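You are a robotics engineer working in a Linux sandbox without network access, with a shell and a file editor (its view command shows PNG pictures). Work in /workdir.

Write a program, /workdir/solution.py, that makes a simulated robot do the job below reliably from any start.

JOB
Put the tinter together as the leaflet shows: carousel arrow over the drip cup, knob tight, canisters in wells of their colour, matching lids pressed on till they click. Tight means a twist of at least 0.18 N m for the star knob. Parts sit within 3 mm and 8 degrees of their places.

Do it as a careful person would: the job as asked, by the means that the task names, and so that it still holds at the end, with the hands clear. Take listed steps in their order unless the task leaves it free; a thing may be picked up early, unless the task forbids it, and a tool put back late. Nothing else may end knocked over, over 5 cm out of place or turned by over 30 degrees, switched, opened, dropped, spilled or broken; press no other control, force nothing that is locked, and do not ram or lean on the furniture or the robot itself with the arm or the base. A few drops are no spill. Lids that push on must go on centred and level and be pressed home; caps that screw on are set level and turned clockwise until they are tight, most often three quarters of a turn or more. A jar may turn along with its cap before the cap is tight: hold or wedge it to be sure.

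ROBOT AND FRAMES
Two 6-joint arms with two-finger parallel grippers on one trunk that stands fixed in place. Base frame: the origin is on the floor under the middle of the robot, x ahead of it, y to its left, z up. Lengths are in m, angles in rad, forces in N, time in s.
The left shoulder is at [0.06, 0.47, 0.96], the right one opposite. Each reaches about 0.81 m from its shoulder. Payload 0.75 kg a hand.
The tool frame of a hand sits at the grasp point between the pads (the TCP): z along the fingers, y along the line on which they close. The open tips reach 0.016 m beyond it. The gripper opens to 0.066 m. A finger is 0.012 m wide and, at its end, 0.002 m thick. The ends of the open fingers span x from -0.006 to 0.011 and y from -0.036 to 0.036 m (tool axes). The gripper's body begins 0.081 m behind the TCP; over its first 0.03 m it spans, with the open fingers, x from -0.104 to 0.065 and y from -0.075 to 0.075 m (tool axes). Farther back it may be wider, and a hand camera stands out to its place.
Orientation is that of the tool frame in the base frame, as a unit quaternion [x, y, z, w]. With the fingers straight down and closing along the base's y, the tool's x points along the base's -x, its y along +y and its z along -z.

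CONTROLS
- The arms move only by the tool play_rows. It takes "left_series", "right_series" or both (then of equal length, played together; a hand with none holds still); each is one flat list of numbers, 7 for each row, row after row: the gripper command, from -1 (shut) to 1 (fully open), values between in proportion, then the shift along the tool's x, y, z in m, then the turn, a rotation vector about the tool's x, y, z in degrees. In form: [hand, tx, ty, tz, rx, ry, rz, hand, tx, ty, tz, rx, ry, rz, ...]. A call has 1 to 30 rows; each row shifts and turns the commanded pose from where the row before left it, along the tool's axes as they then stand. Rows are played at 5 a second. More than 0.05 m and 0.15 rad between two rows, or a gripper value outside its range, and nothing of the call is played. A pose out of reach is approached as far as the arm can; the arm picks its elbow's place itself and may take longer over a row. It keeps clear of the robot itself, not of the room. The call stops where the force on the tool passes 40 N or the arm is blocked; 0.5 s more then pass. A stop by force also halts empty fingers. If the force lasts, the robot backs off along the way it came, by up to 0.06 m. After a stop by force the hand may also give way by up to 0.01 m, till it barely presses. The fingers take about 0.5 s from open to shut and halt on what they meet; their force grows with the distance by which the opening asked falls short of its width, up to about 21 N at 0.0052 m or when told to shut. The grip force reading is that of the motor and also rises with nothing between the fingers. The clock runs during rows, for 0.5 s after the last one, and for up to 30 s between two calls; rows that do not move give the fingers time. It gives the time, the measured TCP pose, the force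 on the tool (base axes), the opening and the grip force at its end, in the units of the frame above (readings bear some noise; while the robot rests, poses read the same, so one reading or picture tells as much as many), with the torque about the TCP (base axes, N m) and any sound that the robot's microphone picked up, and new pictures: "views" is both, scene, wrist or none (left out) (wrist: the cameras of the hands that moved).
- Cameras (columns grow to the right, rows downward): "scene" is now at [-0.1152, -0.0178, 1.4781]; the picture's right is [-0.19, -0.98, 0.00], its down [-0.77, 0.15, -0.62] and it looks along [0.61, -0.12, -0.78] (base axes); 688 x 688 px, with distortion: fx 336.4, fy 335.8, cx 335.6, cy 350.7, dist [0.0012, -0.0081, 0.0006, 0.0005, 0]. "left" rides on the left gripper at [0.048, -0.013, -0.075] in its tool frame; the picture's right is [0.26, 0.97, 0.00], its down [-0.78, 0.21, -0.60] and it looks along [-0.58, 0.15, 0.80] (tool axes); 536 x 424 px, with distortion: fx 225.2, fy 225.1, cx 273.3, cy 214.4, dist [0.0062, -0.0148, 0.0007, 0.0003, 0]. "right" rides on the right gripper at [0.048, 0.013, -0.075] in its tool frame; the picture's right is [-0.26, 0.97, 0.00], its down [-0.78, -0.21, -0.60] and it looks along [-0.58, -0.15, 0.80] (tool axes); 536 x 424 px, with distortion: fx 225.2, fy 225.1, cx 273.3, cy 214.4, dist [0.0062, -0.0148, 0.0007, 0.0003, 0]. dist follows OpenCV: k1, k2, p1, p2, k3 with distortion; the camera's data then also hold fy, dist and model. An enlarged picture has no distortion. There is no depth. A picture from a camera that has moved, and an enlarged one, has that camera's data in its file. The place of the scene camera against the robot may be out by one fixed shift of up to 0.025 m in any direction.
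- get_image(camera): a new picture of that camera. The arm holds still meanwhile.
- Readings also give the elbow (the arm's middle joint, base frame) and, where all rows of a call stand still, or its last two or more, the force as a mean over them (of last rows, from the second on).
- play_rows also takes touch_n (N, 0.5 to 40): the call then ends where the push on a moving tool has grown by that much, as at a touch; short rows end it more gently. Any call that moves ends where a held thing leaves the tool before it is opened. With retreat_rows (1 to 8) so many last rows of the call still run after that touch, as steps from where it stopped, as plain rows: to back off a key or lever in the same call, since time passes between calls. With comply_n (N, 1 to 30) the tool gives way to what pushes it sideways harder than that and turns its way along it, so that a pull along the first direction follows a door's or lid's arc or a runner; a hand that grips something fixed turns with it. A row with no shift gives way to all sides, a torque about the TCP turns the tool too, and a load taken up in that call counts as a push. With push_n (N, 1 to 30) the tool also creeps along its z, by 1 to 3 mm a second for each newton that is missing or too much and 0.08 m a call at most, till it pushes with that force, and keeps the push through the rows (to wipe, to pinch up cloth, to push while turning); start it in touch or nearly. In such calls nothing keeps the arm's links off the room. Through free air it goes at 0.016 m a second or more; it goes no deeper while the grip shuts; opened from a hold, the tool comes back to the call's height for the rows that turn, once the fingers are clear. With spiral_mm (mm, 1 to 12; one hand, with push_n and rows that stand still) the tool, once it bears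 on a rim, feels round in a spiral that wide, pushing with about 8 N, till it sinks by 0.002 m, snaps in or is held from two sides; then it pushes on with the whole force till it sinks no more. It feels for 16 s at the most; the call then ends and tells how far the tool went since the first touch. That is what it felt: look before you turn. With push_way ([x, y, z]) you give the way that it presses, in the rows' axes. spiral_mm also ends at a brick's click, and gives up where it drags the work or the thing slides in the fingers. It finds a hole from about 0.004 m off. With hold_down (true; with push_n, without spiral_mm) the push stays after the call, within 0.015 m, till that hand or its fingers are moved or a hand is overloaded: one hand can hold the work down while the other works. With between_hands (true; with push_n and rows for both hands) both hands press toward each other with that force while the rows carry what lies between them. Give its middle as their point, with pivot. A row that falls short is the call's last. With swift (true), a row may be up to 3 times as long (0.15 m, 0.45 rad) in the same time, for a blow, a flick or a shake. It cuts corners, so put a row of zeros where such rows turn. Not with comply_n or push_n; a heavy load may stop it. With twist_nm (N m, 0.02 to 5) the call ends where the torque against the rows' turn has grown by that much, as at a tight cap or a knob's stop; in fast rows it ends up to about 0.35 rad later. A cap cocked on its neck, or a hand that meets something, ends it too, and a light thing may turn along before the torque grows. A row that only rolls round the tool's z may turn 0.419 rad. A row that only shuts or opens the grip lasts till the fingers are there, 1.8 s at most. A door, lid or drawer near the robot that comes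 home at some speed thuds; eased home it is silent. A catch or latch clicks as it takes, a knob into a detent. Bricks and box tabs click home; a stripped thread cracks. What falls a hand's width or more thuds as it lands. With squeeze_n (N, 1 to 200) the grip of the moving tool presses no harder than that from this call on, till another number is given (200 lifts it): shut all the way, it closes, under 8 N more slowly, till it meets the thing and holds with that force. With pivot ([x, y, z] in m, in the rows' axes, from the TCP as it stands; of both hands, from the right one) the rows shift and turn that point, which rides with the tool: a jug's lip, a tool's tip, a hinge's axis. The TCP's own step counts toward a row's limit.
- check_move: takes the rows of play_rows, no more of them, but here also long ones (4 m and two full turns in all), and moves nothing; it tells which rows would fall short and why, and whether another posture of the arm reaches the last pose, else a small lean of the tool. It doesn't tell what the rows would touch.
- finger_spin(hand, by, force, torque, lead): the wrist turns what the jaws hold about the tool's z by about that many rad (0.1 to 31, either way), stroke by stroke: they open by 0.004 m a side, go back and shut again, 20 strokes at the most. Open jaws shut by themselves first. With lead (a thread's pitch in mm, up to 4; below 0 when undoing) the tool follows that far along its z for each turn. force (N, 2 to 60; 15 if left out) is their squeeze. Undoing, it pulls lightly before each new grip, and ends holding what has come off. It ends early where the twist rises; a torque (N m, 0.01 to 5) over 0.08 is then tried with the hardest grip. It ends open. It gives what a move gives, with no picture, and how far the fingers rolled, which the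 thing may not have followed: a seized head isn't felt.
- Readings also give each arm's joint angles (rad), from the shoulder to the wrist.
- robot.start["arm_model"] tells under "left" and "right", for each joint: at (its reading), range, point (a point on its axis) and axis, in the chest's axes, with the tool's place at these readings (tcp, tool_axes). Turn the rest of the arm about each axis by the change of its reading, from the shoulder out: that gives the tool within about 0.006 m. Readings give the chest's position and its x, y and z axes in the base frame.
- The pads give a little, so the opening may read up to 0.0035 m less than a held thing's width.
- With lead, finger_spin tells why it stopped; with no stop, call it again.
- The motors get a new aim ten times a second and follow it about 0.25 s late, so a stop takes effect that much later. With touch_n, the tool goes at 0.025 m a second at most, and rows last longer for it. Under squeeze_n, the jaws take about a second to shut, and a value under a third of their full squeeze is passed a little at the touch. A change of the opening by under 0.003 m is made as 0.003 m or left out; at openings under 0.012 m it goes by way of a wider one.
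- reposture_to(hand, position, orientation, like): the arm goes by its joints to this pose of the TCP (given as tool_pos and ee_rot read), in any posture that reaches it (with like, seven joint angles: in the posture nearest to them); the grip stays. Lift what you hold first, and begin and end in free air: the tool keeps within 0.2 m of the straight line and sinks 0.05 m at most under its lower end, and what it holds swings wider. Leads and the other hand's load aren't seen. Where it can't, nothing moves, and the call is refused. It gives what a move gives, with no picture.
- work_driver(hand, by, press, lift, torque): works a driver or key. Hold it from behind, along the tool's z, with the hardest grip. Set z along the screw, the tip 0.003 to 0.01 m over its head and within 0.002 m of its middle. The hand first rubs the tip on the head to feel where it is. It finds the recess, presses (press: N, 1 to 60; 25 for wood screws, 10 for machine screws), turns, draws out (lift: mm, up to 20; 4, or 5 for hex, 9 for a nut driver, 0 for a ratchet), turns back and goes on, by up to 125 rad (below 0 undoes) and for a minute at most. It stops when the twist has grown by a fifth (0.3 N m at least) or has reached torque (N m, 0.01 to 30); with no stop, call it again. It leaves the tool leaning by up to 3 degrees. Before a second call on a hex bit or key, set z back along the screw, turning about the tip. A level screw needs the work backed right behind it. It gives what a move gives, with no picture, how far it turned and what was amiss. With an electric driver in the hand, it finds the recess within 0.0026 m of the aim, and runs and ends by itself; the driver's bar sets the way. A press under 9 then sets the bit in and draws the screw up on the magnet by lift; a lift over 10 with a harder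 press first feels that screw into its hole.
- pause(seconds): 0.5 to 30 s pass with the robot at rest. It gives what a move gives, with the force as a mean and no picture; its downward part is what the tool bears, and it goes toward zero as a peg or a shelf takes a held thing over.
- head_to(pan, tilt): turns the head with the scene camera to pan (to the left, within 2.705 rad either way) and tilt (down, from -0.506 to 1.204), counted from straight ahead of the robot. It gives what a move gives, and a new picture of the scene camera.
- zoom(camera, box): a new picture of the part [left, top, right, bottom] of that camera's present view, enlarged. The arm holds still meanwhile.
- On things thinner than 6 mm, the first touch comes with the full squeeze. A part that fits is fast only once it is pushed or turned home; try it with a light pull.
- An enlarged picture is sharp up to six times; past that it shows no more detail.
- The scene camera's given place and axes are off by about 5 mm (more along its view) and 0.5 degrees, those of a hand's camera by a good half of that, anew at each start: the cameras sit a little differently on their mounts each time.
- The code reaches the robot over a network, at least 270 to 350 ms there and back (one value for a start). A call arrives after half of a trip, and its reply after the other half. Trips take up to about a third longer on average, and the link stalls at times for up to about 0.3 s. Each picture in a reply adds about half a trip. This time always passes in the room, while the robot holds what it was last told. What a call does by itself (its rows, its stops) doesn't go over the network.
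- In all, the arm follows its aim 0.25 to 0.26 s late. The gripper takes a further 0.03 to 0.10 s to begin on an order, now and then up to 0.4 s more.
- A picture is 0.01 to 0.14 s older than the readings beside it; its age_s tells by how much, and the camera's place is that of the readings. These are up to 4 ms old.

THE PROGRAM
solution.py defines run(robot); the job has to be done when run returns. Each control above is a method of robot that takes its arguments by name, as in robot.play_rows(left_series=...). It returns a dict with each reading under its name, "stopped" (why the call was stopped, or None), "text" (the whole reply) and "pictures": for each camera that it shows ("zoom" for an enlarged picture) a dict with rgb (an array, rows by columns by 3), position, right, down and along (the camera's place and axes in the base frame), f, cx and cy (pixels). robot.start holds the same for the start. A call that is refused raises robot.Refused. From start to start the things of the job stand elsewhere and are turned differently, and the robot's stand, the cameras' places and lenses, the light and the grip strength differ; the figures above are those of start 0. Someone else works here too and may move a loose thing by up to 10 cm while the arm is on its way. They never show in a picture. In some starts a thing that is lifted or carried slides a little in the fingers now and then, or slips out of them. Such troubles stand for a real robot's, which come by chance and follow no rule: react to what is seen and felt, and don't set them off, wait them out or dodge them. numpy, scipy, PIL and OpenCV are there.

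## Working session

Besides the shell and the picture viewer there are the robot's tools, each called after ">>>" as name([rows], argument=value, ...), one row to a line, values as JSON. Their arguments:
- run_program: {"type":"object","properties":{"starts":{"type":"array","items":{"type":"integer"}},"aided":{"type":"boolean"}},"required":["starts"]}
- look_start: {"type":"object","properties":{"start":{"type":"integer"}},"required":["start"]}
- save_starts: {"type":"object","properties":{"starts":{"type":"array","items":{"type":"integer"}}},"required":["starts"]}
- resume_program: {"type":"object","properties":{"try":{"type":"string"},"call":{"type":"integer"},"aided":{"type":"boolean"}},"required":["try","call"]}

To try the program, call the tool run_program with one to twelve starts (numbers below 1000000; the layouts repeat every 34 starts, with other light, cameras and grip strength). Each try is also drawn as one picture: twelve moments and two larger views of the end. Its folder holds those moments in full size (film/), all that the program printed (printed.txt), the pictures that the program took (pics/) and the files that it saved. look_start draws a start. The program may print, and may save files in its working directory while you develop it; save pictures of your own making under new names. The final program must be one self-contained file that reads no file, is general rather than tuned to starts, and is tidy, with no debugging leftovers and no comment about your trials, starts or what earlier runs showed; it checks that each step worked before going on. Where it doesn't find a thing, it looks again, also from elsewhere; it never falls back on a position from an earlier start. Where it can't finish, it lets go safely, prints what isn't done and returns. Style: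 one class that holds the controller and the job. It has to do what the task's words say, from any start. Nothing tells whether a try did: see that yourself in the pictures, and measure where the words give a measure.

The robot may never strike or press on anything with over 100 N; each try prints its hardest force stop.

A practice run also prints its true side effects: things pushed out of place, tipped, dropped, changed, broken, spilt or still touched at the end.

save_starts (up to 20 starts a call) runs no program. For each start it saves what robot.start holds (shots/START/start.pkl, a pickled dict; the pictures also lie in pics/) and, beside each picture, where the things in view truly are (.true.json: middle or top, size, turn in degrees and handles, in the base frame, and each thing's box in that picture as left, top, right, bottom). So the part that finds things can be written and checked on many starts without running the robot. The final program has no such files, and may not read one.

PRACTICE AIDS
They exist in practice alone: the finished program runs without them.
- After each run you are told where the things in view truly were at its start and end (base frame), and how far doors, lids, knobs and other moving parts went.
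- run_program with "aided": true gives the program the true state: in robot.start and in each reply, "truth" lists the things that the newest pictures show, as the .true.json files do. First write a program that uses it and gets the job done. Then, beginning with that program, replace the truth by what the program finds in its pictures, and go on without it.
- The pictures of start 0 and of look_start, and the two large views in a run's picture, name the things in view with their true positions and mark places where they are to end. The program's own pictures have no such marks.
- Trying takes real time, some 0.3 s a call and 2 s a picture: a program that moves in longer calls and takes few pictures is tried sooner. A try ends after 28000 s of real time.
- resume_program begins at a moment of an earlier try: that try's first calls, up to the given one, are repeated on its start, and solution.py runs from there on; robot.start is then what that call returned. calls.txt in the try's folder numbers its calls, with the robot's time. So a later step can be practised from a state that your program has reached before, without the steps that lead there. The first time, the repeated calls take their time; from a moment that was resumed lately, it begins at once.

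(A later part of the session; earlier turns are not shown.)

```bash
cd /workdir && cat dev/harness.py dev/solution_dev.py tools/build.py tools/ed.py; cat dev/show.py; cat dev/t_tilt.py
```

```text
exec(open('/workdir/tools/lib.py').read())
import io, traceback, copyreg
class _P(pickle.Pickler):
    def persistent_id(self,o):
        for n,s in SHAPES.items():
            if o is s: return n
        return None
class _U(pickle.Unpickler):
    def persistent_load(self,p): return SHAPES[p]
def dump(o,path):
    with open(path,'wb') as f: _P(f).dump(o)
def undump(path):
    with open(path,'rb') as f: return _U(f).load()
class Proxy:
    def __init__(s,r): s.r=r; s.start=r.start; s.Refused=r.Refused; s.n=0; s.last=r.start; s.log=[]
    def __getattr__(s,k):
        f=getattr(s.r,k)
        def g(**a):
            s.n+=1
            try: r=f(**a)
            except s.Refused as e:
                with open('trace.txt','a') as o: print('   REFUSED',k,{x:np.round(y,3).tolist() if isinstance(y,list) else y for x,y in a.items()},file=o)
                raise
            if 'time_s' in r: s.last=r
            s.log.append((s.n,k,a,{x:y for x,y in r.items() if x!='pictures'})); return r
        return g
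def fmt(x):
    if isinstance(x,np.ndarray): return '['+' '.join('%.1f'%v if abs(v)>=1 or True else '%.2f'%v for v in x.ravel())+']'
    if isinstance(x,(float,np.floating)): return '%.2f'%x
    return str(x)
class Enough(Exception): pass
class Dev(Assembler):
    nlook=0; traces=None; pictures=True
    def say(s,*a):
        with open('trace.txt','a') as f: print('%d t%.0f'%(s.robot.n,s.robot.last['time_s']),*map(fmt,a),file=f)
        if a[0] in ('STOP',): print('%d t%.0f'%(s.robot.n,s.robot.last['time_s']),*[fmt(x)[:90] for x in a],flush=True)
    def take(s,arm,part,way):
        stood=stands(part.pose); Assembler.take(s,arm,part,way)
        if not stood or len(s.undone())>s.cfg.get('dropfrom',20): return
        drops=s.cfg.get('drop',{}); k=part.name if part.name in drops else part.kind
        if drops.get(k):
            tilt=drops[k].pop(0)
            if tilt is not None:
                if tilt: s.glide(arm,nudged(arm.tool,np.r_[0,0,0,tilt*DEG*arm.tool[:3,1]]))
                s.say('DROPPING',part.name); wide=min((arm.width+.008)/.033-1,1)
                s.robot.play_rows(**{arm.name+'_series':[wide,0,0,0,0,0,0]*3})
                s.moved(arm,s.robot.play_rows(**{arm.name+'_series':[-1,0,0,0,0,0,0]}))
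                s.look(arm)
    def look(s,arm,unsure=None):
        with open('looks.pkl','ab') as f: _P(f).dump((s.robot.n+1,arm.name,unsure,s.things,s.arms))
        return Assembler.look(s,arm,unsure)
    def heard(s,reply): return reply.get('heard') or ''
    def truth(s,n): return [(t['centre'],t['yaw']) for t in s.robot.last.get('truth',[]) if n in t['name']]
    def trace(s,tag,arm,q,way,free,goal):
        s.traces=(s.traces or [])+[(s.robot.n,arm.name,q,arm.joints,way,free,arm.bias,arm.held and arm.held.kind,step_between(goal,arm.tool))]
    def shown(s,tag,view,cam):
        save([overlay(view,cam,s.things,1)],'%s_%d.jpg'%(tag,s.robot.n),1)
    def looked(s,arm,views,before,cam,slid):
        low=[(t.name,int(t.seen),round(float(t.support),2)) for t in s.things if t.seen>=20 and t.support<.45 and t.kind!='leaflet' and t is not arm.held]
        h=arm.held
        s.say('    look',step_between(before,cam)*1e3,*(('held',int(h.seen),h.support,slid*1e3) if h else ()),low or '')
        if s.pictures: save([overlay(v,cam,s.things,2 if k==0 else 1) for k,v in enumerate(views)],'look_%d.jpg'%s.robot.n,len(views))
    def checkpoint(s,step):
        if step==0:
            step=20-len(s.undone())
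            if step>=s.cfg['until']<20: raise Enough()
        st={k:v for k,v in vars(s).items() if k not in('robot','traces','prepare')}
        dump((step,st,{k:v for k,v in s.robot.start.items()}),'state_%d.pkl'%s.robot.n); s.say('== checkpoint',step)
def begin(robot):
    P=Proxy(robot); cfg=json.load(open('/workdir/dev/cfg.json'))
    cfg.update(cfg.get('starts',{}).get(os.getcwd().split('start')[-1],{}))
    if robot.start['time_s']>0:
        step,st,start=undump('/workdir/runs/%s/state_%d.pkl'%(cfg['try'],cfg['call']))
        job=Dev.__new__(Dev); vars(job).update({'postures':[],'shunned':[],**st}); job.robot=P; P.n=cfg['call']; P.start=start
    else:
        job=Dev(P); step=None
    job.cfg=cfg
    for t in job.things: settle(t,t.pose)
    return job,step,cfg
def finish(job):
    job.checkpoint(99)
    pickle.dump((job.robot.log,job.traces),open('log.pkl','wb'))
def run_steps(robot):
    job,step,cfg=begin(robot)
    if step is not None: job.prepare=lambda: None
    try: job.assemble()
    except Enough: pass
    except Exception: traceback.print_exc(file=__import__('sys').stdout)
    finish(job)

def run_drops(robot):
    job,step,cfg=begin(robot)
    try:
        job.prepare()
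        for part in [t for k in cfg['kinds'] for t in job.things if t.kind==k]:
            if part not in job.things or not stands(part.pose): continue
            job.cfg['drop']={part.kind:[0]}
            try:
                ways=[(w,a) for a,_,ws in job.takes([part]) for w in ws]
                if not ways: continue
                w,a=min(ways,key=lambda o:o[0][0]); job.take(a,part,w)
            except RuntimeError as e: job.say('MISHAP',e)
            try:
                for a in job.arms: job.withdraw(a)
                job.survey(); job.checkpoint(1)
                job.say('TRUTH',[(t['name'],t['centre'],t['yaw']) for t in job.robot.last.get('truth',[]) if part.kind in t['name']])
            except RuntimeError as e: job.say('MISHAP',e)
    except Exception: traceback.print_exc(file=__import__('sys').stdout)
    finish(job)
exec(open('/workdir/dev/harness.py').read())
def run(robot): run_steps(robot)
import glob,re
src=''.join(open(f).read() for f in sorted(glob.glob('/workdir/src/[a-y]_*.py')))
out=''.join(l for l in src.splitlines(True) if not l.rstrip().endswith('# dev'))
open('/workdir/final.py','w').write(out)
compile(out,'final.py','exec'); print(len(out.splitlines()),'lines, longest',max(map(len,out.splitlines())))
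def sub(p,a,b,n=1):
    p=p if '/' in p else '/workdir/src/'+[f for f in __import__('os').listdir('/workdir/src') if f.startswith(p)][0]
    s=open(p).read(); assert s.count(a)>=1,(p,a); assert n is None or s.count(a)==n,(p,a,s.count(a)); open(p,'w').write(s.replace(a,b))
import pickle,sys,numpy as np
log,tr=pickle.load(open('/workdir/runs/%s/log.pkl'%sys.argv[1],'rb'))
a,b=int(sys.argv[2]),int(sys.argv[3])
for n,k,args,r in log:
    if a<=n<=b:
        h=args.get('hand') or args.get('camera') or ('left' if 'left_series' in args else 'right')
        if k in('get_image','zoom') or h=='scene': continue
        print(n,k,h,'t%.1f'%r['time_s'],r[h+'_tool_pos'],'w',r[h+'_gripper_width'],'g',r[h+'_grasp_force'],'F',r[h+'_contact_force'],'T',r[h+'_wrist_torque'],'q',r[h+'_joint angles'] if '-q' in sys.argv else '',r['stopped'] or '',[ (x,y) for x,y in r.items() if 'sound' in x or 'hear' in x] or '')
        if '-t' in sys.argv: print(r['text'])
import re,glob,numpy as np,collections
S=collections.defaultdict(list)
for f in sorted(glob.glob('/workdir/runs/0[2-9]*/trace.txt')):
    if int(f.split('/')[-2][:3])<27: continue
    cur=None
    for l in open(f):
        if 'lean/heading' in l:
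            cur=l.split()[2:4]; cur=cur[1] if cur[0] in('red','green','blue','yellow') else cur[0]; t=np.zeros(3); mx=0; pecks=0; n0=l.split()[0]
        elif cur and '] held ' in l:
            m=re.search(r'held \d+ [\d.]+ \[([^\]]*)\]',l); v=np.array(m.group(1).split(),float); t+=v[3:]; mx=max(mx,np.linalg.norm(t[:2]))
        elif cur and 'PECK' in l: pecks+=1
        elif cur and ('  left [' in l or 'MISHAP' in l):
            S[cur].append((round(mx/17.45,1),pecks,f.split('/')[-2][-3:]+':'+n0)); cur=None
for k,v in S.items():
    print(k,len(v),'mean pecks %.1f'%np.mean([x[1] for x in v]),'tilt',[x for x in sorted(v)[::-1][:6]],'pecks',sorted([x[1] for x in v])[::-1][:8])
```

```bash
cd /workdir && for d in runs/036_*; do echo == $d; grep -E "MISHAP|PECK|seen|left |lean|refit" $d/trace.txt | cut -c1-170; done
```

```text
== runs/036_start223
7 t6 mount left [-0.5 0.9 -1.8 -2.2 0.2 -0.2] 0.53
10 t6 cup left lean/heading [30.0 90.0] 350.00 cost 1.07 1.40 final
30 t51   PECK cup 4.70 0 [-0.7 -1.1 0.7]
32 t53   seen [-0.5 -0.8 0.9 1.9 2.8 -0.1]
36 t58   left [-0.4 0.3 0.1 2.6 -4.9 0.0] 106 1.00
36 t58 yellow canister right lean/heading [30.0 140.0] 140.00 cost 1.23 0.88 [0.0 0.0 1.0 320.0 -512.8 740.0]
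58 t96   seen [-0.2 -0.9 -0.5 -2.2 2.4 1.8]
62 t101   left [-0.1 -0.6 -1.0 0.9 -10.7 -1.0] 103 0.87
62 t101 blue lid right lean/heading [20.0 80.0] 100.00 cost 2.21 1.68 [0.0 0.0 1.0 320.0 27.2 740.0]
83 t134   seen [-0.4 -0.1 -0.1 3.5 -1.6 -1.7]
87 t139   left [-0.3 -0.1 -0.1 -0.3 -1.8 -0.0] 66 0.77
87 t139 stirrer right lean/heading [30.0 40.0] 90.00 cost 1.27 1.04 [0.0 0.0 1.0 320.0 127.4 740.0]
107 t169   seen [-1.8 -1.8 -1.7 -0.8 3.3 0.4]
111 t174   left [-0.9 -0.5 0.0 3.0 -2.8 0.0] 20 1.00
111 t174 carousel left lean/heading [40.0 300.0] 300.00 cost 1.29 5.33 final
138 t215   PECK carousel 55.00 0 [-1.1 0.0 45.6]
140 t218   PECK carousel 36.00 0 [-0.4 -0.3 34.1]
144 t223   PECK carousel 36.00 1 [-1.0 -0.5 27.3]
148 t228   PECK carousel 6.60 0 [-1.1 -0.9 0.4]
150 t230   seen [-0.8 -0.8 0.4 1.0 -1.1 -3.8]
154 t235   left [-0.6 -0.5 0.1 2.0 -1.9 -4.6] 365 0.74
== runs/036_start224
8 t7 mount left [0.1 3.2 0.7 -2.0 -1.0 -0.9] 0.60
11 t7 cup left lean/heading [30.0 0.0] 330.00 cost 1.07 1.50 final
25 t45 STOP stopped (left hand): the held thing left the tool; the commanded pose is now the measured one
25 t45 MISHAP the cup slipped out of the fingers
33 t54 cup left lean/heading [30.0 310.0] 300.00 cost 2.10 1.57 final
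37 t62   refit cup 0.00 0.04 [10.6 1.0 0.0 0.0 0.0 -49.7]
37 t62 MISHAP the cup is not where it was
43 t68 cup left lean/heading [30.0 340.0] 330.00 cost 1.38 1.58 final
62 t97   PECK cup 4.70 0 [-0.3 -1.1 0.7]
64 t99   seen [-0.3 -1.1 0.7 -2.6 -3.3 -8.0]
68 t104   left [-0.4 -0.7 0.2 0.8 -2.4 -0.0] 111 1.00
68 t104 blue lid right lean/heading [20.0 20.0] 330.00 cost 2.19 1.89 [0.0 0.0 1.0 460.0 -496.2 740.0]
92 t146   seen [-1.7 -0.4 -0.3 -1.8 4.2 -2.7]
96 t151   left [-1.0 0.1 -0.3 -0.8 -4.6 0.0] 64 0.91
96 t151 carousel left lean/heading [40.0 330.0] 330.00 cost 1.44 5.59 final
128 t201   PECK carousel 55.00 0 [-0.2 0.5 47.4]
130 t205   PECK carousel 36.00 0 [-0.8 0.1 28.0]
134 t210   PECK carousel 6.60 0 [-0.7 0.0 1.2]
136 t212   seen [-0.8 -0.1 0.5 -2.6 -0.3 -5.5]
140 t218   left [-0.2 -0.1 0.3 0.7 1.0 -6.5] 416 0.73
== runs/036_start225
8 t8 mount left [1.7 -1.4 -0.6 -2.7 -0.3 1.7] 0.73
11 t8 cup left lean/heading [30.0 20.0] 350.00 cost 1.04 1.36 final
15 t30   refit cup 0.00 0.02 [-5.2 2.8 0.0 0.0 0.0 17.3]
15 t30 MISHAP the cup is not where it was
23 t39 cup left lean/heading [30.0 20.0] 350.00 cost 1.06 1.38 final
42 t67   PECK cup 4.70 0 [0.3 -0.5 0.1]
44 t70   seen [-0.1 -0.6 0.2 -1.3 -1.7 0.7]
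48 t75   left [-0.2 -0.2 0.0 -3.0 0.6 -0.0] 105 0.87
48 t75 stirrer right lean/heading [30.0 70.0] 90.00 cost 1.25 1.00 [0.0 0.0 1.0 340.0 22.1 740.0]
69 t111   seen [1.0 -3.9 -0.8 -5.5 1.9 -7.7]
73 t116   left [0.7 -2.0 -0.3 1.7 0.4 -0.0] 19 0.74
73 t116 carousel left lean/heading [40.0 300.0] 300.00 cost 1.23 6.20 final
101 t159   PECK carousel 55.00 0 [0.4 -0.9 48.5]
105 t163   PECK carousel 36.00 0 [-0.2 -0.9 34.5]
109 t168   PECK carousel 36.00 1 [0.4 -1.4 35.6]
113 t172   PECK carousel 36.00 2 [0.2 -0.5 34.9]
117 t177   PECK carousel 36.00 3 [-0.4 -0.4 29.5]
121 t182   PECK carousel 6.60 0 [-0.3 -0.5 0.8]
123 t184   seen [-0.3 -0.6 0.6 1.5 1.8 -3.0]
127 t189   left [-0.2 -0.4 0.2 2.2 0.2 -8.3] 366 0.72
== runs/036_start226
7 t6 mount left [-2.4 0.4 1.9 -1.2 -0.9 -0.1] 0.64
10 t6 cup left lean/heading [30.0 80.0] 350.00 cost 1.02 1.34 final
30 t46   PECK cup 4.70 0 [1.4 -0.4 0.1]
32 t48   seen [1.3 -0.3 0.4 0.5 -2.0 -3.8]
36 t53   left [0.5 -0.3 -0.2 2.4 -2.0 0.0] 110 1.00
36 t53 blue lid right lean/heading [20.0 90.0] 90.00 cost 2.59 1.69 [0.0 0.0 1.0 340.0 72.0 740.0]
58 t89   seen [0.1 -1.2 0.8 2.3 -2.4 4.8]
62 t93   left [-0.2 -0.3 0.3 0.7 -1.2 -0.0] 68 0.78
62 t93 carousel left lean/heading [40.0 300.0] 300.00 cost 1.27 5.35 final
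93 t137   PECK carousel 55.00 0 [0.1 0.4 48.8]
97 t142   PECK carousel 36.00 0 [0.9 -0.8 34.7]
101 t146   PECK carousel 36.00 1 [-1.0 0.3 29.2]
105 t151   PECK carousel 6.60 0 [-0.0 -0.0 0.2]
107 t153   seen [-0.1 -0.1 0.2 2.1 0.9 3.7]
111 t158   left [-0.1 -0.3 -0.1 2.3 -0.8 4.6] 394 0.67
== runs/036_start227
8 t8 mount left [-2.4 -1.4 4.2 1.2 0.2 -0.2] 0.60
11 t8 cup left lean/heading [30.0 100.0] 0.00 cost 1.05 1.41 final
31 t49   PECK cup 4.70 0 [-0.1 -0.7 0.4]
33 t51   seen [1.1 -1.1 0.3 -0.5 -5.5 -4.2]
37 t56   left [0.2 -0.5 -0.1 0.8 -2.5 -0.0] 112 1.00
37 t56 blue lid right lean/heading [30.0 20.0] 60.00 cost 2.54 1.68 [0.0 0.0 1.0 520.0 -447.2 740.0]
63 t98   seen [-0.4 1.0 0.1 2.1 -2.9 4.1]
67 t104   left [0.2 0.7 0.0 -2.1 1.3 0.0] 65 0.82
67 t104 carousel left lean/heading [40.0 300.0] 300.00 cost 1.18 4.83 final
96 t147   PECK carousel 55.00 0 [-0.5 -1.1 48.0]
98 t150   PECK carousel 36.00 0 [0.4 -0.9 35.0]
102 t155   PECK carousel 36.00 1 [-1.3 0.1 30.1]
106 t160   PECK carousel 6.60 0 [-0.2 -0.5 0.8]
108 t162   seen [-0.1 -0.2 0.6 0.6 -0.4 -2.0]
112 t167   left [-0.4 -0.4 0.1 0.7 -0.1 -2.1] 389 0.70
== runs/036_start228
7 t6 mount left [2.8 -0.8 0.7 -1.4 0.5 2.0] 0.63
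10 t6 cup left lean/heading [30.0 20.0] 340.00 cost 1.04 1.32 final
29 t50   PECK cup 4.70 0 [0.3 0.6 -0.1]
31 t52   seen [0.1 1.0 0.1 4.2 -1.2 0.4]
35 t57   left [-0.5 0.6 -0.7 -0.3 -4.8 0.0] 104 0.97
35 t57 blue lid right lean/heading [10.0 340.0] 270.00 cost 2.94 2.11 [0.0 0.0 1.0 320.0 -68.2 740.0]
60 t101   seen [-1.8 0.1 0.6 2.3 -2.8 2.5]
64 t107   left [-0.8 0.6 0.1 -0.4 -3.3 0.0] 66 0.94
64 t107 carousel left lean/heading [40.0 300.0] 300.00 cost 1.19 5.55 final
93 t152   PECK carousel 55.00 0 [-0.1 -0.1 46.0]
95 t155   PECK carousel 36.00 0 [0.2 -0.8 34.0]
99 t160   PECK carousel 36.00 1 [-0.5 0.5 28.5]
103 t165   PECK carousel 6.60 0 [0.1 0.1 0.2]
105 t168   seen [0.0 -0.1 0.6 3.7 -3.4 -1.5]
109 t173   left [-0.1 -0.3 -0.0 2.5 0.5 -1.4] 377 0.71
== runs/036_start229
7 t6 mount left [3.3 -0.6 -3.1 -2.1 -1.0 -0.5] 0.72
10 t6 cup left lean/heading [40.0 230.0] 310.00 cost 1.23 2.43 final
32 t58   PECK cup 4.70 0 [0.6 -3.2 4.2]
36 t63   PECK cup 4.70 1 [-0.1 0.5 2.2]
38 t65   seen [-0.2 0.2 0.4 1.5 2.6 2.4]
42 t70   left [-0.0 0.2 -0.8 -0.1 -9.2 -0.0] 98 0.98
42 t70 carousel left lean/heading [40.0 290.0] -70.00 cost 1.44 1.24 [0.0 0.0 1.0 360.0 88.0 740.0]
64 t105   seen [-0.9 0.3 -0.1 -2.1 0.6 2.9]
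68 t110   left [-0.2 -0.1 -0.0 -0.9 -0.3 6.0] 379 0.78
68 t110 blue lid right lean/heading [20.0 330.0] 270.00 cost 2.23 1.61 [0.0 0.0 1.0 520.0 -612.5 740.0]
90 t148   seen [0.2 1.1 2.5 -4.6 -0.1 1.4]
92 t150   seen [1.0 0.9 2.6 -5.9 -4.2 -0.2]
96 t156   left [0.3 0.8 2.1 -3.0 -0.7 -0.0] 64 0.94
96 t156 carousel right lean/heading [40.0 80.0] 80.00 cost 1.62 1.37 final
112 t180   refit carousel 0.01 0.02 [6.8 10.3 0.0 0.0 0.0 98.9]
112 t180 MISHAP the carousel is not where it was
119 t188 carousel left lean/heading [30.0 260.0] 260.00 cost 1.05 1.02 [0.0 0.0 1.0 360.0 88.1 740.0]
135 t215   seen [-1.0 -0.7 0.0 -2.3 0.3 -2.6]
139 t221   left [-0.5 -0.6 0.0 -1.8 -1.0 -0.3] 414 0.80
139 t221 carousel right lean/heading [40.0 80.0] 80.00 cost 1.88 1.39 final
169 t266   PECK carousel 55.00 0 [-0.0 -0.8 47.8]
171 t269   PECK carousel 36.00 0 [-0.2 -0.7 29.5]
175 t274   PECK carousel 6.60 0 [-0.7 -0.4 0.5]
177 t276   seen [-0.8 -0.5 0.3 -0.5 0.8 0.4]
181 t282   left [-0.6 0.3 0.1 -0.5 0.3 -1.7] 410 0.83
== runs/036_start230
8 t8 mount left [-1.1 2.3 5.3 -2.0 -0.7 1.5] 0.58
11 t8 cup left lean/heading [30.0 30.0] 350.00 cost 1.06 1.36 final
30 t49   PECK cup 4.70 0 [-0.9 -0.5 0.7]
32 t51   seen [-0.8 -0.1 0.7 2.6 0.5 -2.3]
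36 t57   left [-0.7 0.1 -0.0 0.4 -3.9 0.0] 114 1.00
36 t57 yellow canister right lean/heading [30.0 120.0] 120.00 cost 1.20 0.99 [0.0 0.0 1.0 320.0 56.6 740.0]
58 t93   seen [-0.5 -1.1 0.6 1.3 -5.5 -1.3]
62 t98   left [-0.6 -1.0 0.2 3.7 -3.8 -0.9] 109 0.83
62 t98 carousel left lean/heading [40.0 300.0] 300.00 cost 1.61 4.20 final
91 t145   PECK carousel 55.00 0 [-0.8 1.0 46.1]
93 t148   PECK carousel 36.00 0 [-0.9 0.0 28.0]
97 t153   PECK carousel 6.60 0 [-0.5 -0.1 0.4]
99 t155   seen [-0.7 0.0 0.4 1.2 2.1 -2.7]
103 t160   left [-0.6 -0.0 0.1 0.5 -0.5 -3.7] 399 0.72
```

```bash
cd /workdir && grep -vE "survey |look \[" runs/036_start224/trace.txt | sed -n 1,25p | cut -c1-260; echo; grep -E "seek|survey cup" runs/036_start225/trace.txt | cut -c1-220; grep -E "seek|survey carousel|left \[" runs/036_start229/trace.txt | cut -c1-220; ls runs/036_start224 | head -60; cat runs/036_start224/printed.txt
```

```text
0 t0   travel 0.05 0 0
2 t4   travel 0.05 0 0
8 t7 mount left [0.1 3.2 0.7 -2.0 -1.0 -0.9] 0.60
10 t7 mount right [1.2 -0.9 -1.7 -0.5 -0.5 1.2] 0.48
11 t7 == checkpoint 0
11 t7 cup left lean/heading [30.0 0.0] 330.00 cost 1.07 1.50 final
11 t7   travel 0.05 0 0
20 t38   width 44.5 miss [1.3 1.9 0.3 1.7 -2.0 5.0] 144 0.99
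23 t41   travel 0.05 0.08 0.08
25 t45 STOP stopped (left hand): the held thing left the tool; the commanded pose is now the measured one
25 t45 MISHAP the cup slipped out of the fingers
27 t48   travel 0.05 0 0
33 t54   seek cup (np.float64(0.6), [0.631, 0.135, 0.74], np.float64(1.0))
33 t54 == checkpoint 0
33 t54 cup left lean/heading [30.0 310.0] 300.00 cost 2.10 1.57 final
33 t54   travel 0.05 0 0
37 t62   refit cup 0.00 0.04 [10.6 1.0 0.0 0.0 0.0 -49.7]
37 t62 MISHAP the cup is not where it was
39 t66   travel 0.05 0 0
43 t68   seek cup (np.float64(0.54), [0.634, 0.201, 0.74], np.float64(1.0))
43 t68 == checkpoint 0
43 t68 cup left lean/heading [30.0 340.0] 330.00 cost 1.38 1.58 final
43 t68   travel 0.05 0 0
51 t84   width 44.0 miss [0.5 -0.8 1.9 -2.0 -3.8 0.8] 143 1.00
54 t86   travel 0.05 0.13 0.13

23 t39   seek cup (np.float64(0.58), [0.468, 0.464, 0.74], np.float64(1.0))
7 t6 mount left [3.3 -0.6 -3.1 -2.1 -1.0 -0.5] 0.72
42 t70   left [-0.0 0.2 -0.8 -0.1 -9.2 -0.0] 98 0.98
68 t110   left [-0.2 -0.1 -0.0 -0.9 -0.3 6.0] 379 0.78
96 t156   left [0.3 0.8 2.1 -3.0 -0.7 -0.0] 64 0.94
119 t188   seek carousel (np.float64(0.47), [0.457, 0.097, 0.74], np.float64(1.0)) (np.float64(0.47), [0.457, 0.097, 0.74], np.float64(1.0)) (np.float64(0.47), [0.457, 0.097, 0.74], np.float64(1.0)) (np.float64(0.47), [0
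139 t221   left [-0.5 -0.6 0.0 -1.8 -1.0 -0.3] 414 0.80
181 t282   left [-0.6 0.3 0.1 -0.5 0.3 -1.7] 410 0.83
calls.txt
film
film.png
log.pkl
look_105.jpg
look_107.jpg
look_109.jpg
look_11.jpg
look_114.jpg
look_116.jpg
look_119.jpg
look_121.jpg
look_124.jpg
look_126.jpg
look_128.jpg
look_130.jpg
look_132.jpg
look_134.jpg
look_136.jpg
look_140.jpg
look_16.jpg
look_18.jpg
look_21.jpg
look_23.jpg
look_37.jpg
look_47.jpg
look_49.jpg
look_52.jpg
look_54.jpg
look_58.jpg
look_60.jpg
look_62.jpg
look_64.jpg
look_68.jpg
look_77.jpg
look_79.jpg
look_82.jpg
look_84.jpg
look_88.jpg
look_9.jpg
look_90.jpg
look_92.jpg
look_96.jpg
looks.pkl
pics
printed.txt
solution.py
state_11.pkl
state_140.pkl
state_33.pkl
state_43.pkl
state_68.pkl
state_96.pkl
survey_33.jpg
survey_43.jpg
survey_7.jpg
trace.txt
25 t45 STOP stopped (left hand): the held thing left the tool; the commanded pose is now the measured 
Trouble: the cup slipped out of the fingers.
Trouble: the cup is not where it was.
```

```bash
cd /workdir && d=runs/035_start210; grep -c REFUSED $d/trace.txt; grep -n "REFUSED" $d/trace.txt | cut -c1-80; grep -E "^7[0-4][0-9] " $d/trace.txt | grep -v " survey " | cut -c1-200 | tail -30; sed -n 722,738p $d/calls.txt; ls $d/state_7*
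```

```text
4
322:   REFUSED reposture_to {'hand': 'right', 'position': [0.604, -0.092, 1.065]
324:   REFUSED reposture_to {'hand': 'right', 'position': [0.3, 0.054, 0.997], '
389:   REFUSED reposture_to {'hand': 'right', 'position': [0.401, -0.165, 0.858]
462:   REFUSED reposture_to {'hand': 'left', 'position': [0.481, -0.054, 1.109],
710 t1040     look [-0.1 -0.2 0.2 0.0 -0.2 -0.2] held 54 0.87 [-0.0 0.0 0.0 -0.2 0.5 0.0] [('yellow canister', 25, 0.4)]
710 t1040   PECK yellow lid 2.60 4 [0.5 0.2 5.3]
712 t1042     look [0.1 0.2 0.0 -0.2 -0.0 0.1] held 63 0.86 [0.0 -0.0 -0.0 -0.1 -0.1 -0.0] 
712 t1042   above 2.60 [-3.4 -3.0 8.1] [-2.1 -2.0 0.0]
714 t1046     look [-0.0 0.2 0.1 0.0 0.1 0.3] held 53 0.91 [0.0 0.0 0.0 0.3 -1.1 -0.0] 
714 t1046   PECK yellow lid 2.60 5 [-0.0 -0.2 5.3]
716 t1048     look [-0.0 0.1 -0.0 -0.4 0.1 -0.0] held 59 0.90 [-0.0 -0.0 -0.0 -0.0 -0.2 0.0] 
716 t1048   above 2.60 [-3.3 -1.2 7.5] [-2.8 -1.7 0.0]
718 t1051     look [-0.0 0.1 -0.2 -0.2 0.0 0.0] held 57 0.77 [0.0 -0.0 0.1 0.5 -1.7 -0.0] [('yellow canister', 22, 0.36)]
718 t1051   PECK yellow lid 2.60 6 [-0.8 -0.7 1.8]
720 t1054     look [0.1 -0.0 0.0 -0.3 0.0 -0.3] held 57 0.84 [0.0 0.0 0.0 0.2 -1.2 -0.0] 
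720 t1054   seen [-0.2 -0.4 1.4 4.7 -7.6 2.9]
724 t1059     look [-0.1 -0.2 0.2 0.7 -0.1 -1.0] 
724 t1059   left [0.6 0.3 2.0 0.4 2.0 0.0] 51 1.00
724 t1059 == checkpoint 14
724 t1059   travel 0.05 0 0
727 t1063     look [0.0 -0.1 0.3 0.6 0.1 -0.2] 
729 t1066     look [-0.1 0.1 -0.3 -0.2 0.5 0.3] 
731 t1072   pressed 25  [1.1 1.2 3.6 3.1 -4.1 1.8]
732 t1076   pressed 34 snap [1.1 0.0 2.4 1.6 -4.3 -0.9]
733 t1077 == checkpoint 15
733 t1077 green lid left lean/heading [40.0 270.0] 250.00 cost 2.08 3.52 final
733 t1077   travel 0.05 0 0
736 t1085   travel 0.05 0 0.08
741 t1091     look [1.8 0.0 4.6 -3.4 -6.9 0.5] 
743 t1094     look [0.1 -0.0 0.8 -0.6 -0.2 0.2] 
745 t1098   width 45.6 miss [1.4 -0.2 2.8 -6.2 -6.1 6.1] 81 0.64
746 t1098     look [0.0 0.0 0.0 0.0 0.0 0.0] held 81 0.54 [0.0 -0.4 -0.3 -0.8 0.0 -0.0] 
748 t1100     look [-0.2 -0.7 -1.7 4.3 16.4 0.3] held 80 0.68 [-0.1 -0.2 -0.6 3.0 -0.9 -0.1] [('base', 21, 0.33)]
748 t1100   travel 0.05 0.13 0.13
722 1063.4 s play_rows
723 1063.7 s get_image
724 1066.1 s play_rows
725 1066.4 s get_image
726 1068.8 s play_rows
727 1072.2 s play_rows
728 1075.6 s play_rows
729 1077.4 s play_rows
730 1080.8 s reposture_to
731 1082.7 s reposture_to
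732 1084.7 s reposture_to
733 1086.9 s reposture_to
734 1088.8 s reposture_to
735 1090.0 s reposture_to
736 1091.4 s play_rows
737 1091.7 s get_image
738 1093.6 s play_rows
runs/035_start210/state_724.pkl
runs/035_start210/state_733.pkl
runs/035_start210/state_766.pkl
runs/035_start210/state_786.pkl
```

```bash
cd /workdir && echo '{"until":16,"try":"035_start210","call":733}' > dev/cfg.json && cp dev/solution_dev.py solution.py
```

```text
(no output)
```

>>> resume_program(try="035_start210", call=729)

```text
start 210: the program ran to its end; ended at 1118 s after 35 calls; force stops 0; side effects: ct lid green is still touched; picture: runs/037_start210/film.png
truly, at the start (base frame, m): drip cup middle [0.384, 0.401, 0.756], turned -87.0 degrees; tinter carousel middle [0.514, 0.229, 0.757], turned -99.0 degrees; brass spacer middle [0.483, 0.394, 0.744], turned -111.0 degrees; red tint canister middle [0.335, -0.243, 0.777], turned 6.0 degrees; tint stirrer middle [0.604, -0.14, 0.794], turned -36.0 degrees; pump plunger middle [0.721, -0.228, 0.799], turned -103.0 degrees; yellow tint canister middle [0.358, -0.086, 0.777], turned -8.0 degrees; tint stirrer middle [0.605, -0.255, 0.794], turned 4.0 degrees; pump plunger middle [0.709, -0.277, 0.799], turned -103.0 degrees; blue tint canister middle [0.444, -0.335, 0.777], turned 34.0 degrees; tint stirrer middle [0.607, -0.317, 0.794], turned 3.0 degrees; pump plunger middle [0.698, -0.325, 0.799], turned -103.0 degrees; green tint canister middle [0.447, -0.176, 0.777], turned 11.0 degrees; tint stirrer middle [0.621, -0.391, 0.794], turned -18.0 degrees; pump plunger middle [0.686, -0.374, 0.799], turned -103.0 degrees; star knob middle [0.635, 0.445, 0.754], turned -92.0 degrees
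truly, at the end (base frame, m): drip cup middle [0.45, -0.011, 0.764], turned -175.0 degrees; tinter carousel middle [0.54, -0.011, 0.827], turned -91.0 degrees; brass spacer middle [0.54, -0.011, 0.848], turned -100.0 degrees; red tint canister middle [0.489, 0.04, 0.853], turned 134.0 degrees; tint stirrer middle [0.582, 0.03, 0.874], turned -95.0 degrees; pump plunger middle [0.721, -0.228, 0.799], turned -103.0 degrees; yellow tint canister middle [0.488, -0.061, 0.853], turned -135.0 degrees; tint stirrer middle [0.583, -0.055, 0.874], turned 25.0 degrees; pump plunger middle [0.709, -0.277, 0.799], turned -103.0 degrees; blue tint canister middle [0.59, -0.063, 0.853], turned -45.0 degrees; tint stirrer middle [0.497, 0.032, 0.874], turned -76.0 degrees; pump plunger middle [0.698, -0.325, 0.799], turned -103.0 degrees; green tint canister middle [0.59, 0.039, 0.853], turned 44.0 degrees; tint stirrer middle [0.19, -0.025, 0.752], turned -23.0 degrees; pump plunger middle [0.686, -0.374, 0.799], turned -103.0 degrees; star knob middle [0.54, -0.01, 0.874], turned -139.0 degrees
Trouble: no hand can turn the knob.
Trouble: no hand can turn the knob.
Trouble: no hand can turn the knob.
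Trouble: no hand can turn the knob.
Trouble: no hand can turn the knob.
Trouble: no hand can turn the knob.
Trouble: no hand can turn the knob.
Trouble: no hand can turn the knob.
Trouble: no hand can turn the knob.
Trouble: no hand can turn the knob.
Trouble: no hand can turn the knob.
Giving up: the knob step could not be finished.
Not done: knob on the base, green lid on the green canister, plunger on the green canister, plunger on the red canister, plunger on the blue canister, plunger on the yellow canister
```

View /workdir/runs/037_start210/film.png

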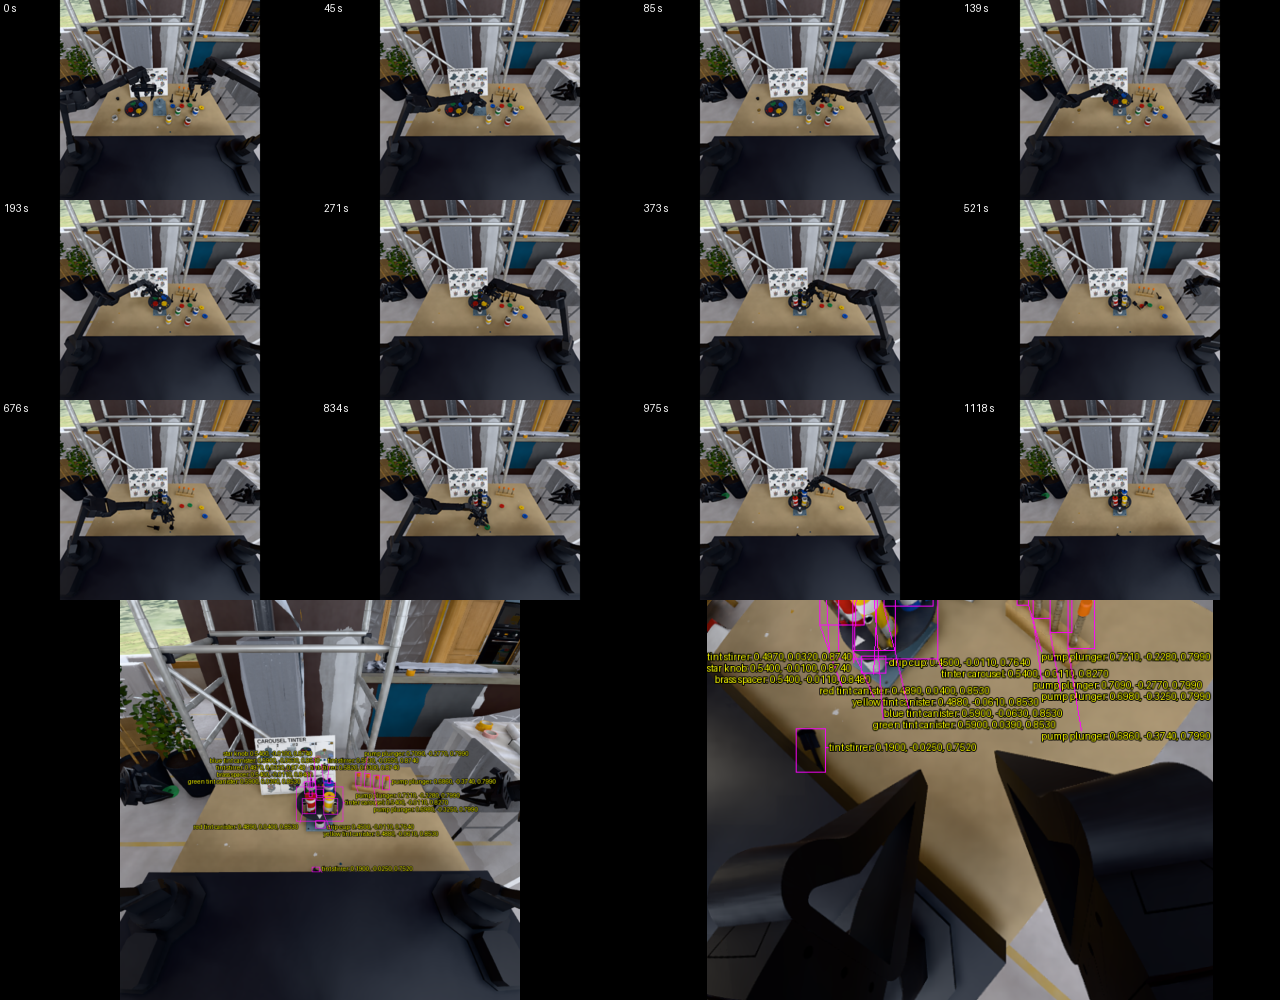

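```bash
cd /workdir; grep -vE " survey " runs/037_start210/trace.txt | cut -c1-200 | head -20; grep -E "MISHAP|DROP|seek|lean" runs/035_start210/trace.txt | cut -c1-200
```

```text
733 t1076 == checkpoint 14
733 t1076 == checkpoint 14
733 t1076 == checkpoint 14
733 t1076 == checkpoint 14
733 t1076 MISHAP no hand can turn the knob
735 t1078   travel 0.05 0 0
741 t1084   seek green lid
741 t1084 == checkpoint 14
741 t1084 MISHAP no hand can turn the knob
744 t1084   seek green lid
744 t1084 == checkpoint 14
744 t1084 MISHAP no hand can turn the knob
747 t1084   seek green lid
747 t1084 == checkpoint 14
747 t1084 MISHAP no hand can turn the knob
750 t1084   seek green lid
750 t1084 == checkpoint 14
750 t1084 MISHAP no hand can turn the knob
753 t1084   seek green lid
753 t1084 == checkpoint 14
10 t6 cup left lean/heading [30.0 20.0] 330.00 cost 1.02 1.53 final
36 t57 blue lid right lean/heading [10.0 70.0] 40.00 cost 3.21 2.13 [0.0 0.0 1.0 420.0 -440.0 740.0]
63 t100 carousel left lean/heading [30.0 300.0] 300.00 cost 1.02 1.48 final
100 t151 spacer left lean/heading [40.0 240.0] 280.00 cost 1.70 2.21 final
133 t193 knob left lean/heading [30.0 290.0] 300.00 cost 1.04 1.45 final
158 t224 green canister right lean/heading [50.0 350.0] 350.00 cost 2.42 2.49 final
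187 t266 red canister right lean/heading [30.0 250.0] 250.00 cost 1.22 1.75 final
215 t304 blue canister right lean/heading [30.0 110.0] 110.00 cost 1.13 2.00 final
244 t342 yellow canister right lean/heading [20.0 200.0] 200.00 cost 1.33 1.50 final
272 t381 stirrer right lean/heading [60.0 90.0] 30.00 cost 2.50 3.80 final
285 t399 DROPPING stirrer
287 t402 MISHAP the stirrer slipped out of the fingers
293 t407   seek stirrer (np.float64(0.27), [0.656, -0.461, 0.759], np.float64(-0.1)) (np.float64(0.16), [0.653, -0.461, 0.759], np.float64(0.0)) (np.float64(0.11), [0.631, -0.464, 0.759], np.float64(0
293 t407 stirrer right lean/heading [40.0 50.0] 300.00 cost 1.34 1.46 final
303 t424 DROPPING stirrer
305 t427 MISHAP the stirrer slipped out of the fingers
311 t432   seek stirrer (np.float64(0.14), [0.582, -0.298, 0.76], np.float64(0.1))
311 t432 stirrer right lean/heading [40.0 350.0] 60.00 cost 1.41 1.55 final
337 t471 stirrer right lean/heading [30.0 280.0] 210.00 cost 1.36 1.24 final
352 t493 DROPPING stirrer
354 t497 MISHAP the stirrer slipped out of the fingers
360 t502   seek stirrer (np.float64(0.14), [0.587, -0.168, 0.759], np.float64(-0.1)) (np.float64(0.14), [0.588, -0.167, 0.76], np.float64(-0.2))
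360 t502 stirrer right lean/heading [-140.0 30.0] 40.00 cost 5.57 4.88 [0.0 1.0 -0.1 320.0 -14.0 759.8]
386 t554 stirrer left lean/heading [50.0 210.0] 250.00 cost 4.40 1.92 final
394 t569 MISHAP the stirrer is not where it was
401 t577   seek stirrer (np.float64(0.19), [0.289, -0.012, 0.76], np.float64(-0.1)) (np.float64(0.16), [0.29, -0.011, 0.759], np.float64(0.0)) (np.float64(0.15), [0.289, -0.013, 0.76], np.float64(0.1)
401 t577 stirrer right lean/heading [40.0 140.0] 290.00 cost 3.34 1.51 final
426 t618 stirrer right lean/heading [50.0 240.0] 120.00 cost 5.73 1.70 [0.0 0.0 1.0 300.0 -120.0 740.0]
456 t666 stirrer left lean/heading [40.0 30.0] 260.00 cost 1.36 1.71 final
483 t704 stirrer left lean/heading [50.0 130.0] 100.00 cost 4.01 2.04 final
499 t730 MISHAP the stirrer slipped out of the fingers
507 t738   seek stirrer (np.float64(0.28), [0.305, 0.038, 0.76], np.float64(-0.2)) (np.float64(0.27), [0.305, 0.038, 0.759], np.float64(-0.1)) (np.float64(0.26), [0.305, 0.039, 0.76], np.float64(-0.2)
507 t738 stirrer left lean/heading [50.0 130.0] 100.00 cost 5.87 2.05 final
534 t786 green lid right lean/heading [30.0 100.0] 130.00 cost 1.67 1.58 [0.0 0.0 1.0 300.0 -80.0 740.0]
560 t825 green lid left lean/heading [40.0 220.0] 250.00 cost 2.09 2.75 final
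575 t848 MISHAP the green lid slipped out of the fingers
582 t855   seek green lid (np.float64(0.32), [0.306, -0.062, 0.74], np.float64(1.0)) (np.float64(0.25), [0.309, -0.062, 0.756], np.float64(-1.0)) (np.float64(0.25), [0.309, -0.062, 0.756], np.float64(
582 t855 red lid right lean/heading [40.0 10.0] 240.00 cost 1.92 2.49 final
628 t924 blue lid right lean/heading [40.0 120.0] 120.00 cost 1.51 2.59 final
669 t982 yellow lid right lean/heading [30.0 340.0] 150.00 cost 1.36 2.05 final
733 t1077 green lid left lean/heading [40.0 270.0] 250.00 cost 2.08 3.52 final
779 t1155 MISHAP the green lid does not click
786 t1161 green lid left lean/heading [50.0 250.0] 230.00 cost 3.29 3.35 final
826 t1231 MISHAP the green lid does not click
833 t1237 green lid left lean/heading [40.0 260.0] 240.00 cost 3.04 3.24 final
837 t1245 MISHAP the green lid seems to have been moved
844 t1252 green lid left lean/heading [40.0 260.0] 240.00 cost 3.04 3.24 final
883 t1310 MISHAP the green lid does not sit in its place
890 t1318 green lid left lean/heading [40.0 260.0] 240.00 cost 3.03 3.16 final
917 t1357 MISHAP the green lid does not sit in its place
924 t1364 green lid left lean/heading [40.0 260.0] 240.00 cost 3.00 3.10 final
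951 t1404 MISHAP the green lid does not sit in its place
958 t1410 green lid left lean/heading [40.0 260.0] 240.00 cost 3.00 3.07 final
1000 t1480 MISHAP the green lid does not click
1007 t1486 green lid left lean/heading [40.0 260.0] 240.00 cost 3.09 3.07 final
1049 t1556 MISHAP the green lid does not click
1056 t1562 green lid left lean/heading [40.0 260.0] 240.00 cost 3.03 3.03 final
1100 t1633 MISHAP the green lid does not click
1107 t1640 green lid left lean/heading [40.0 260.0] 240.00 cost 3.09 3.02 final
1147 t1706 MISHAP the green lid does not click
1154 t1712 green lid left lean/heading [40.0 260.0] 240.00 cost 3.28 3.01 final
1193 t1777 MISHAP the green lid does not click
1200 t1784 green lid left lean/heading [40.0 260.0] 240.00 cost 2.97 3.02 final
1244 t1856 MISHAP the green lid does not click
1251 t1863 green lid left lean/heading [40.0 260.0] 240.00 cost 2.98 3.02 final
1291 t1930 MISHAP the green lid does not click
1298 t1936 green lid left lean/heading [40.0 260.0] 240.00 cost 3.25 3.04 final
1345 t2011 MISHAP the green lid does not click
1352 t2017 green lid left lean/heading [40.0 260.0] 240.00 cost 2.99 3.05 final
1396 t2089 MISHAP the green lid does not click
1403 t2095 green lid left lean/heading [40.0 260.0] 240.00 cost 2.99 3.04 final
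1443 t2161 MISHAP the green lid does not click
```

```bash
cd /workdir && echo '{"until":20}' > dev/cfg.json && cp dev/solution_dev.py solution.py
```

```text
(no output)
```

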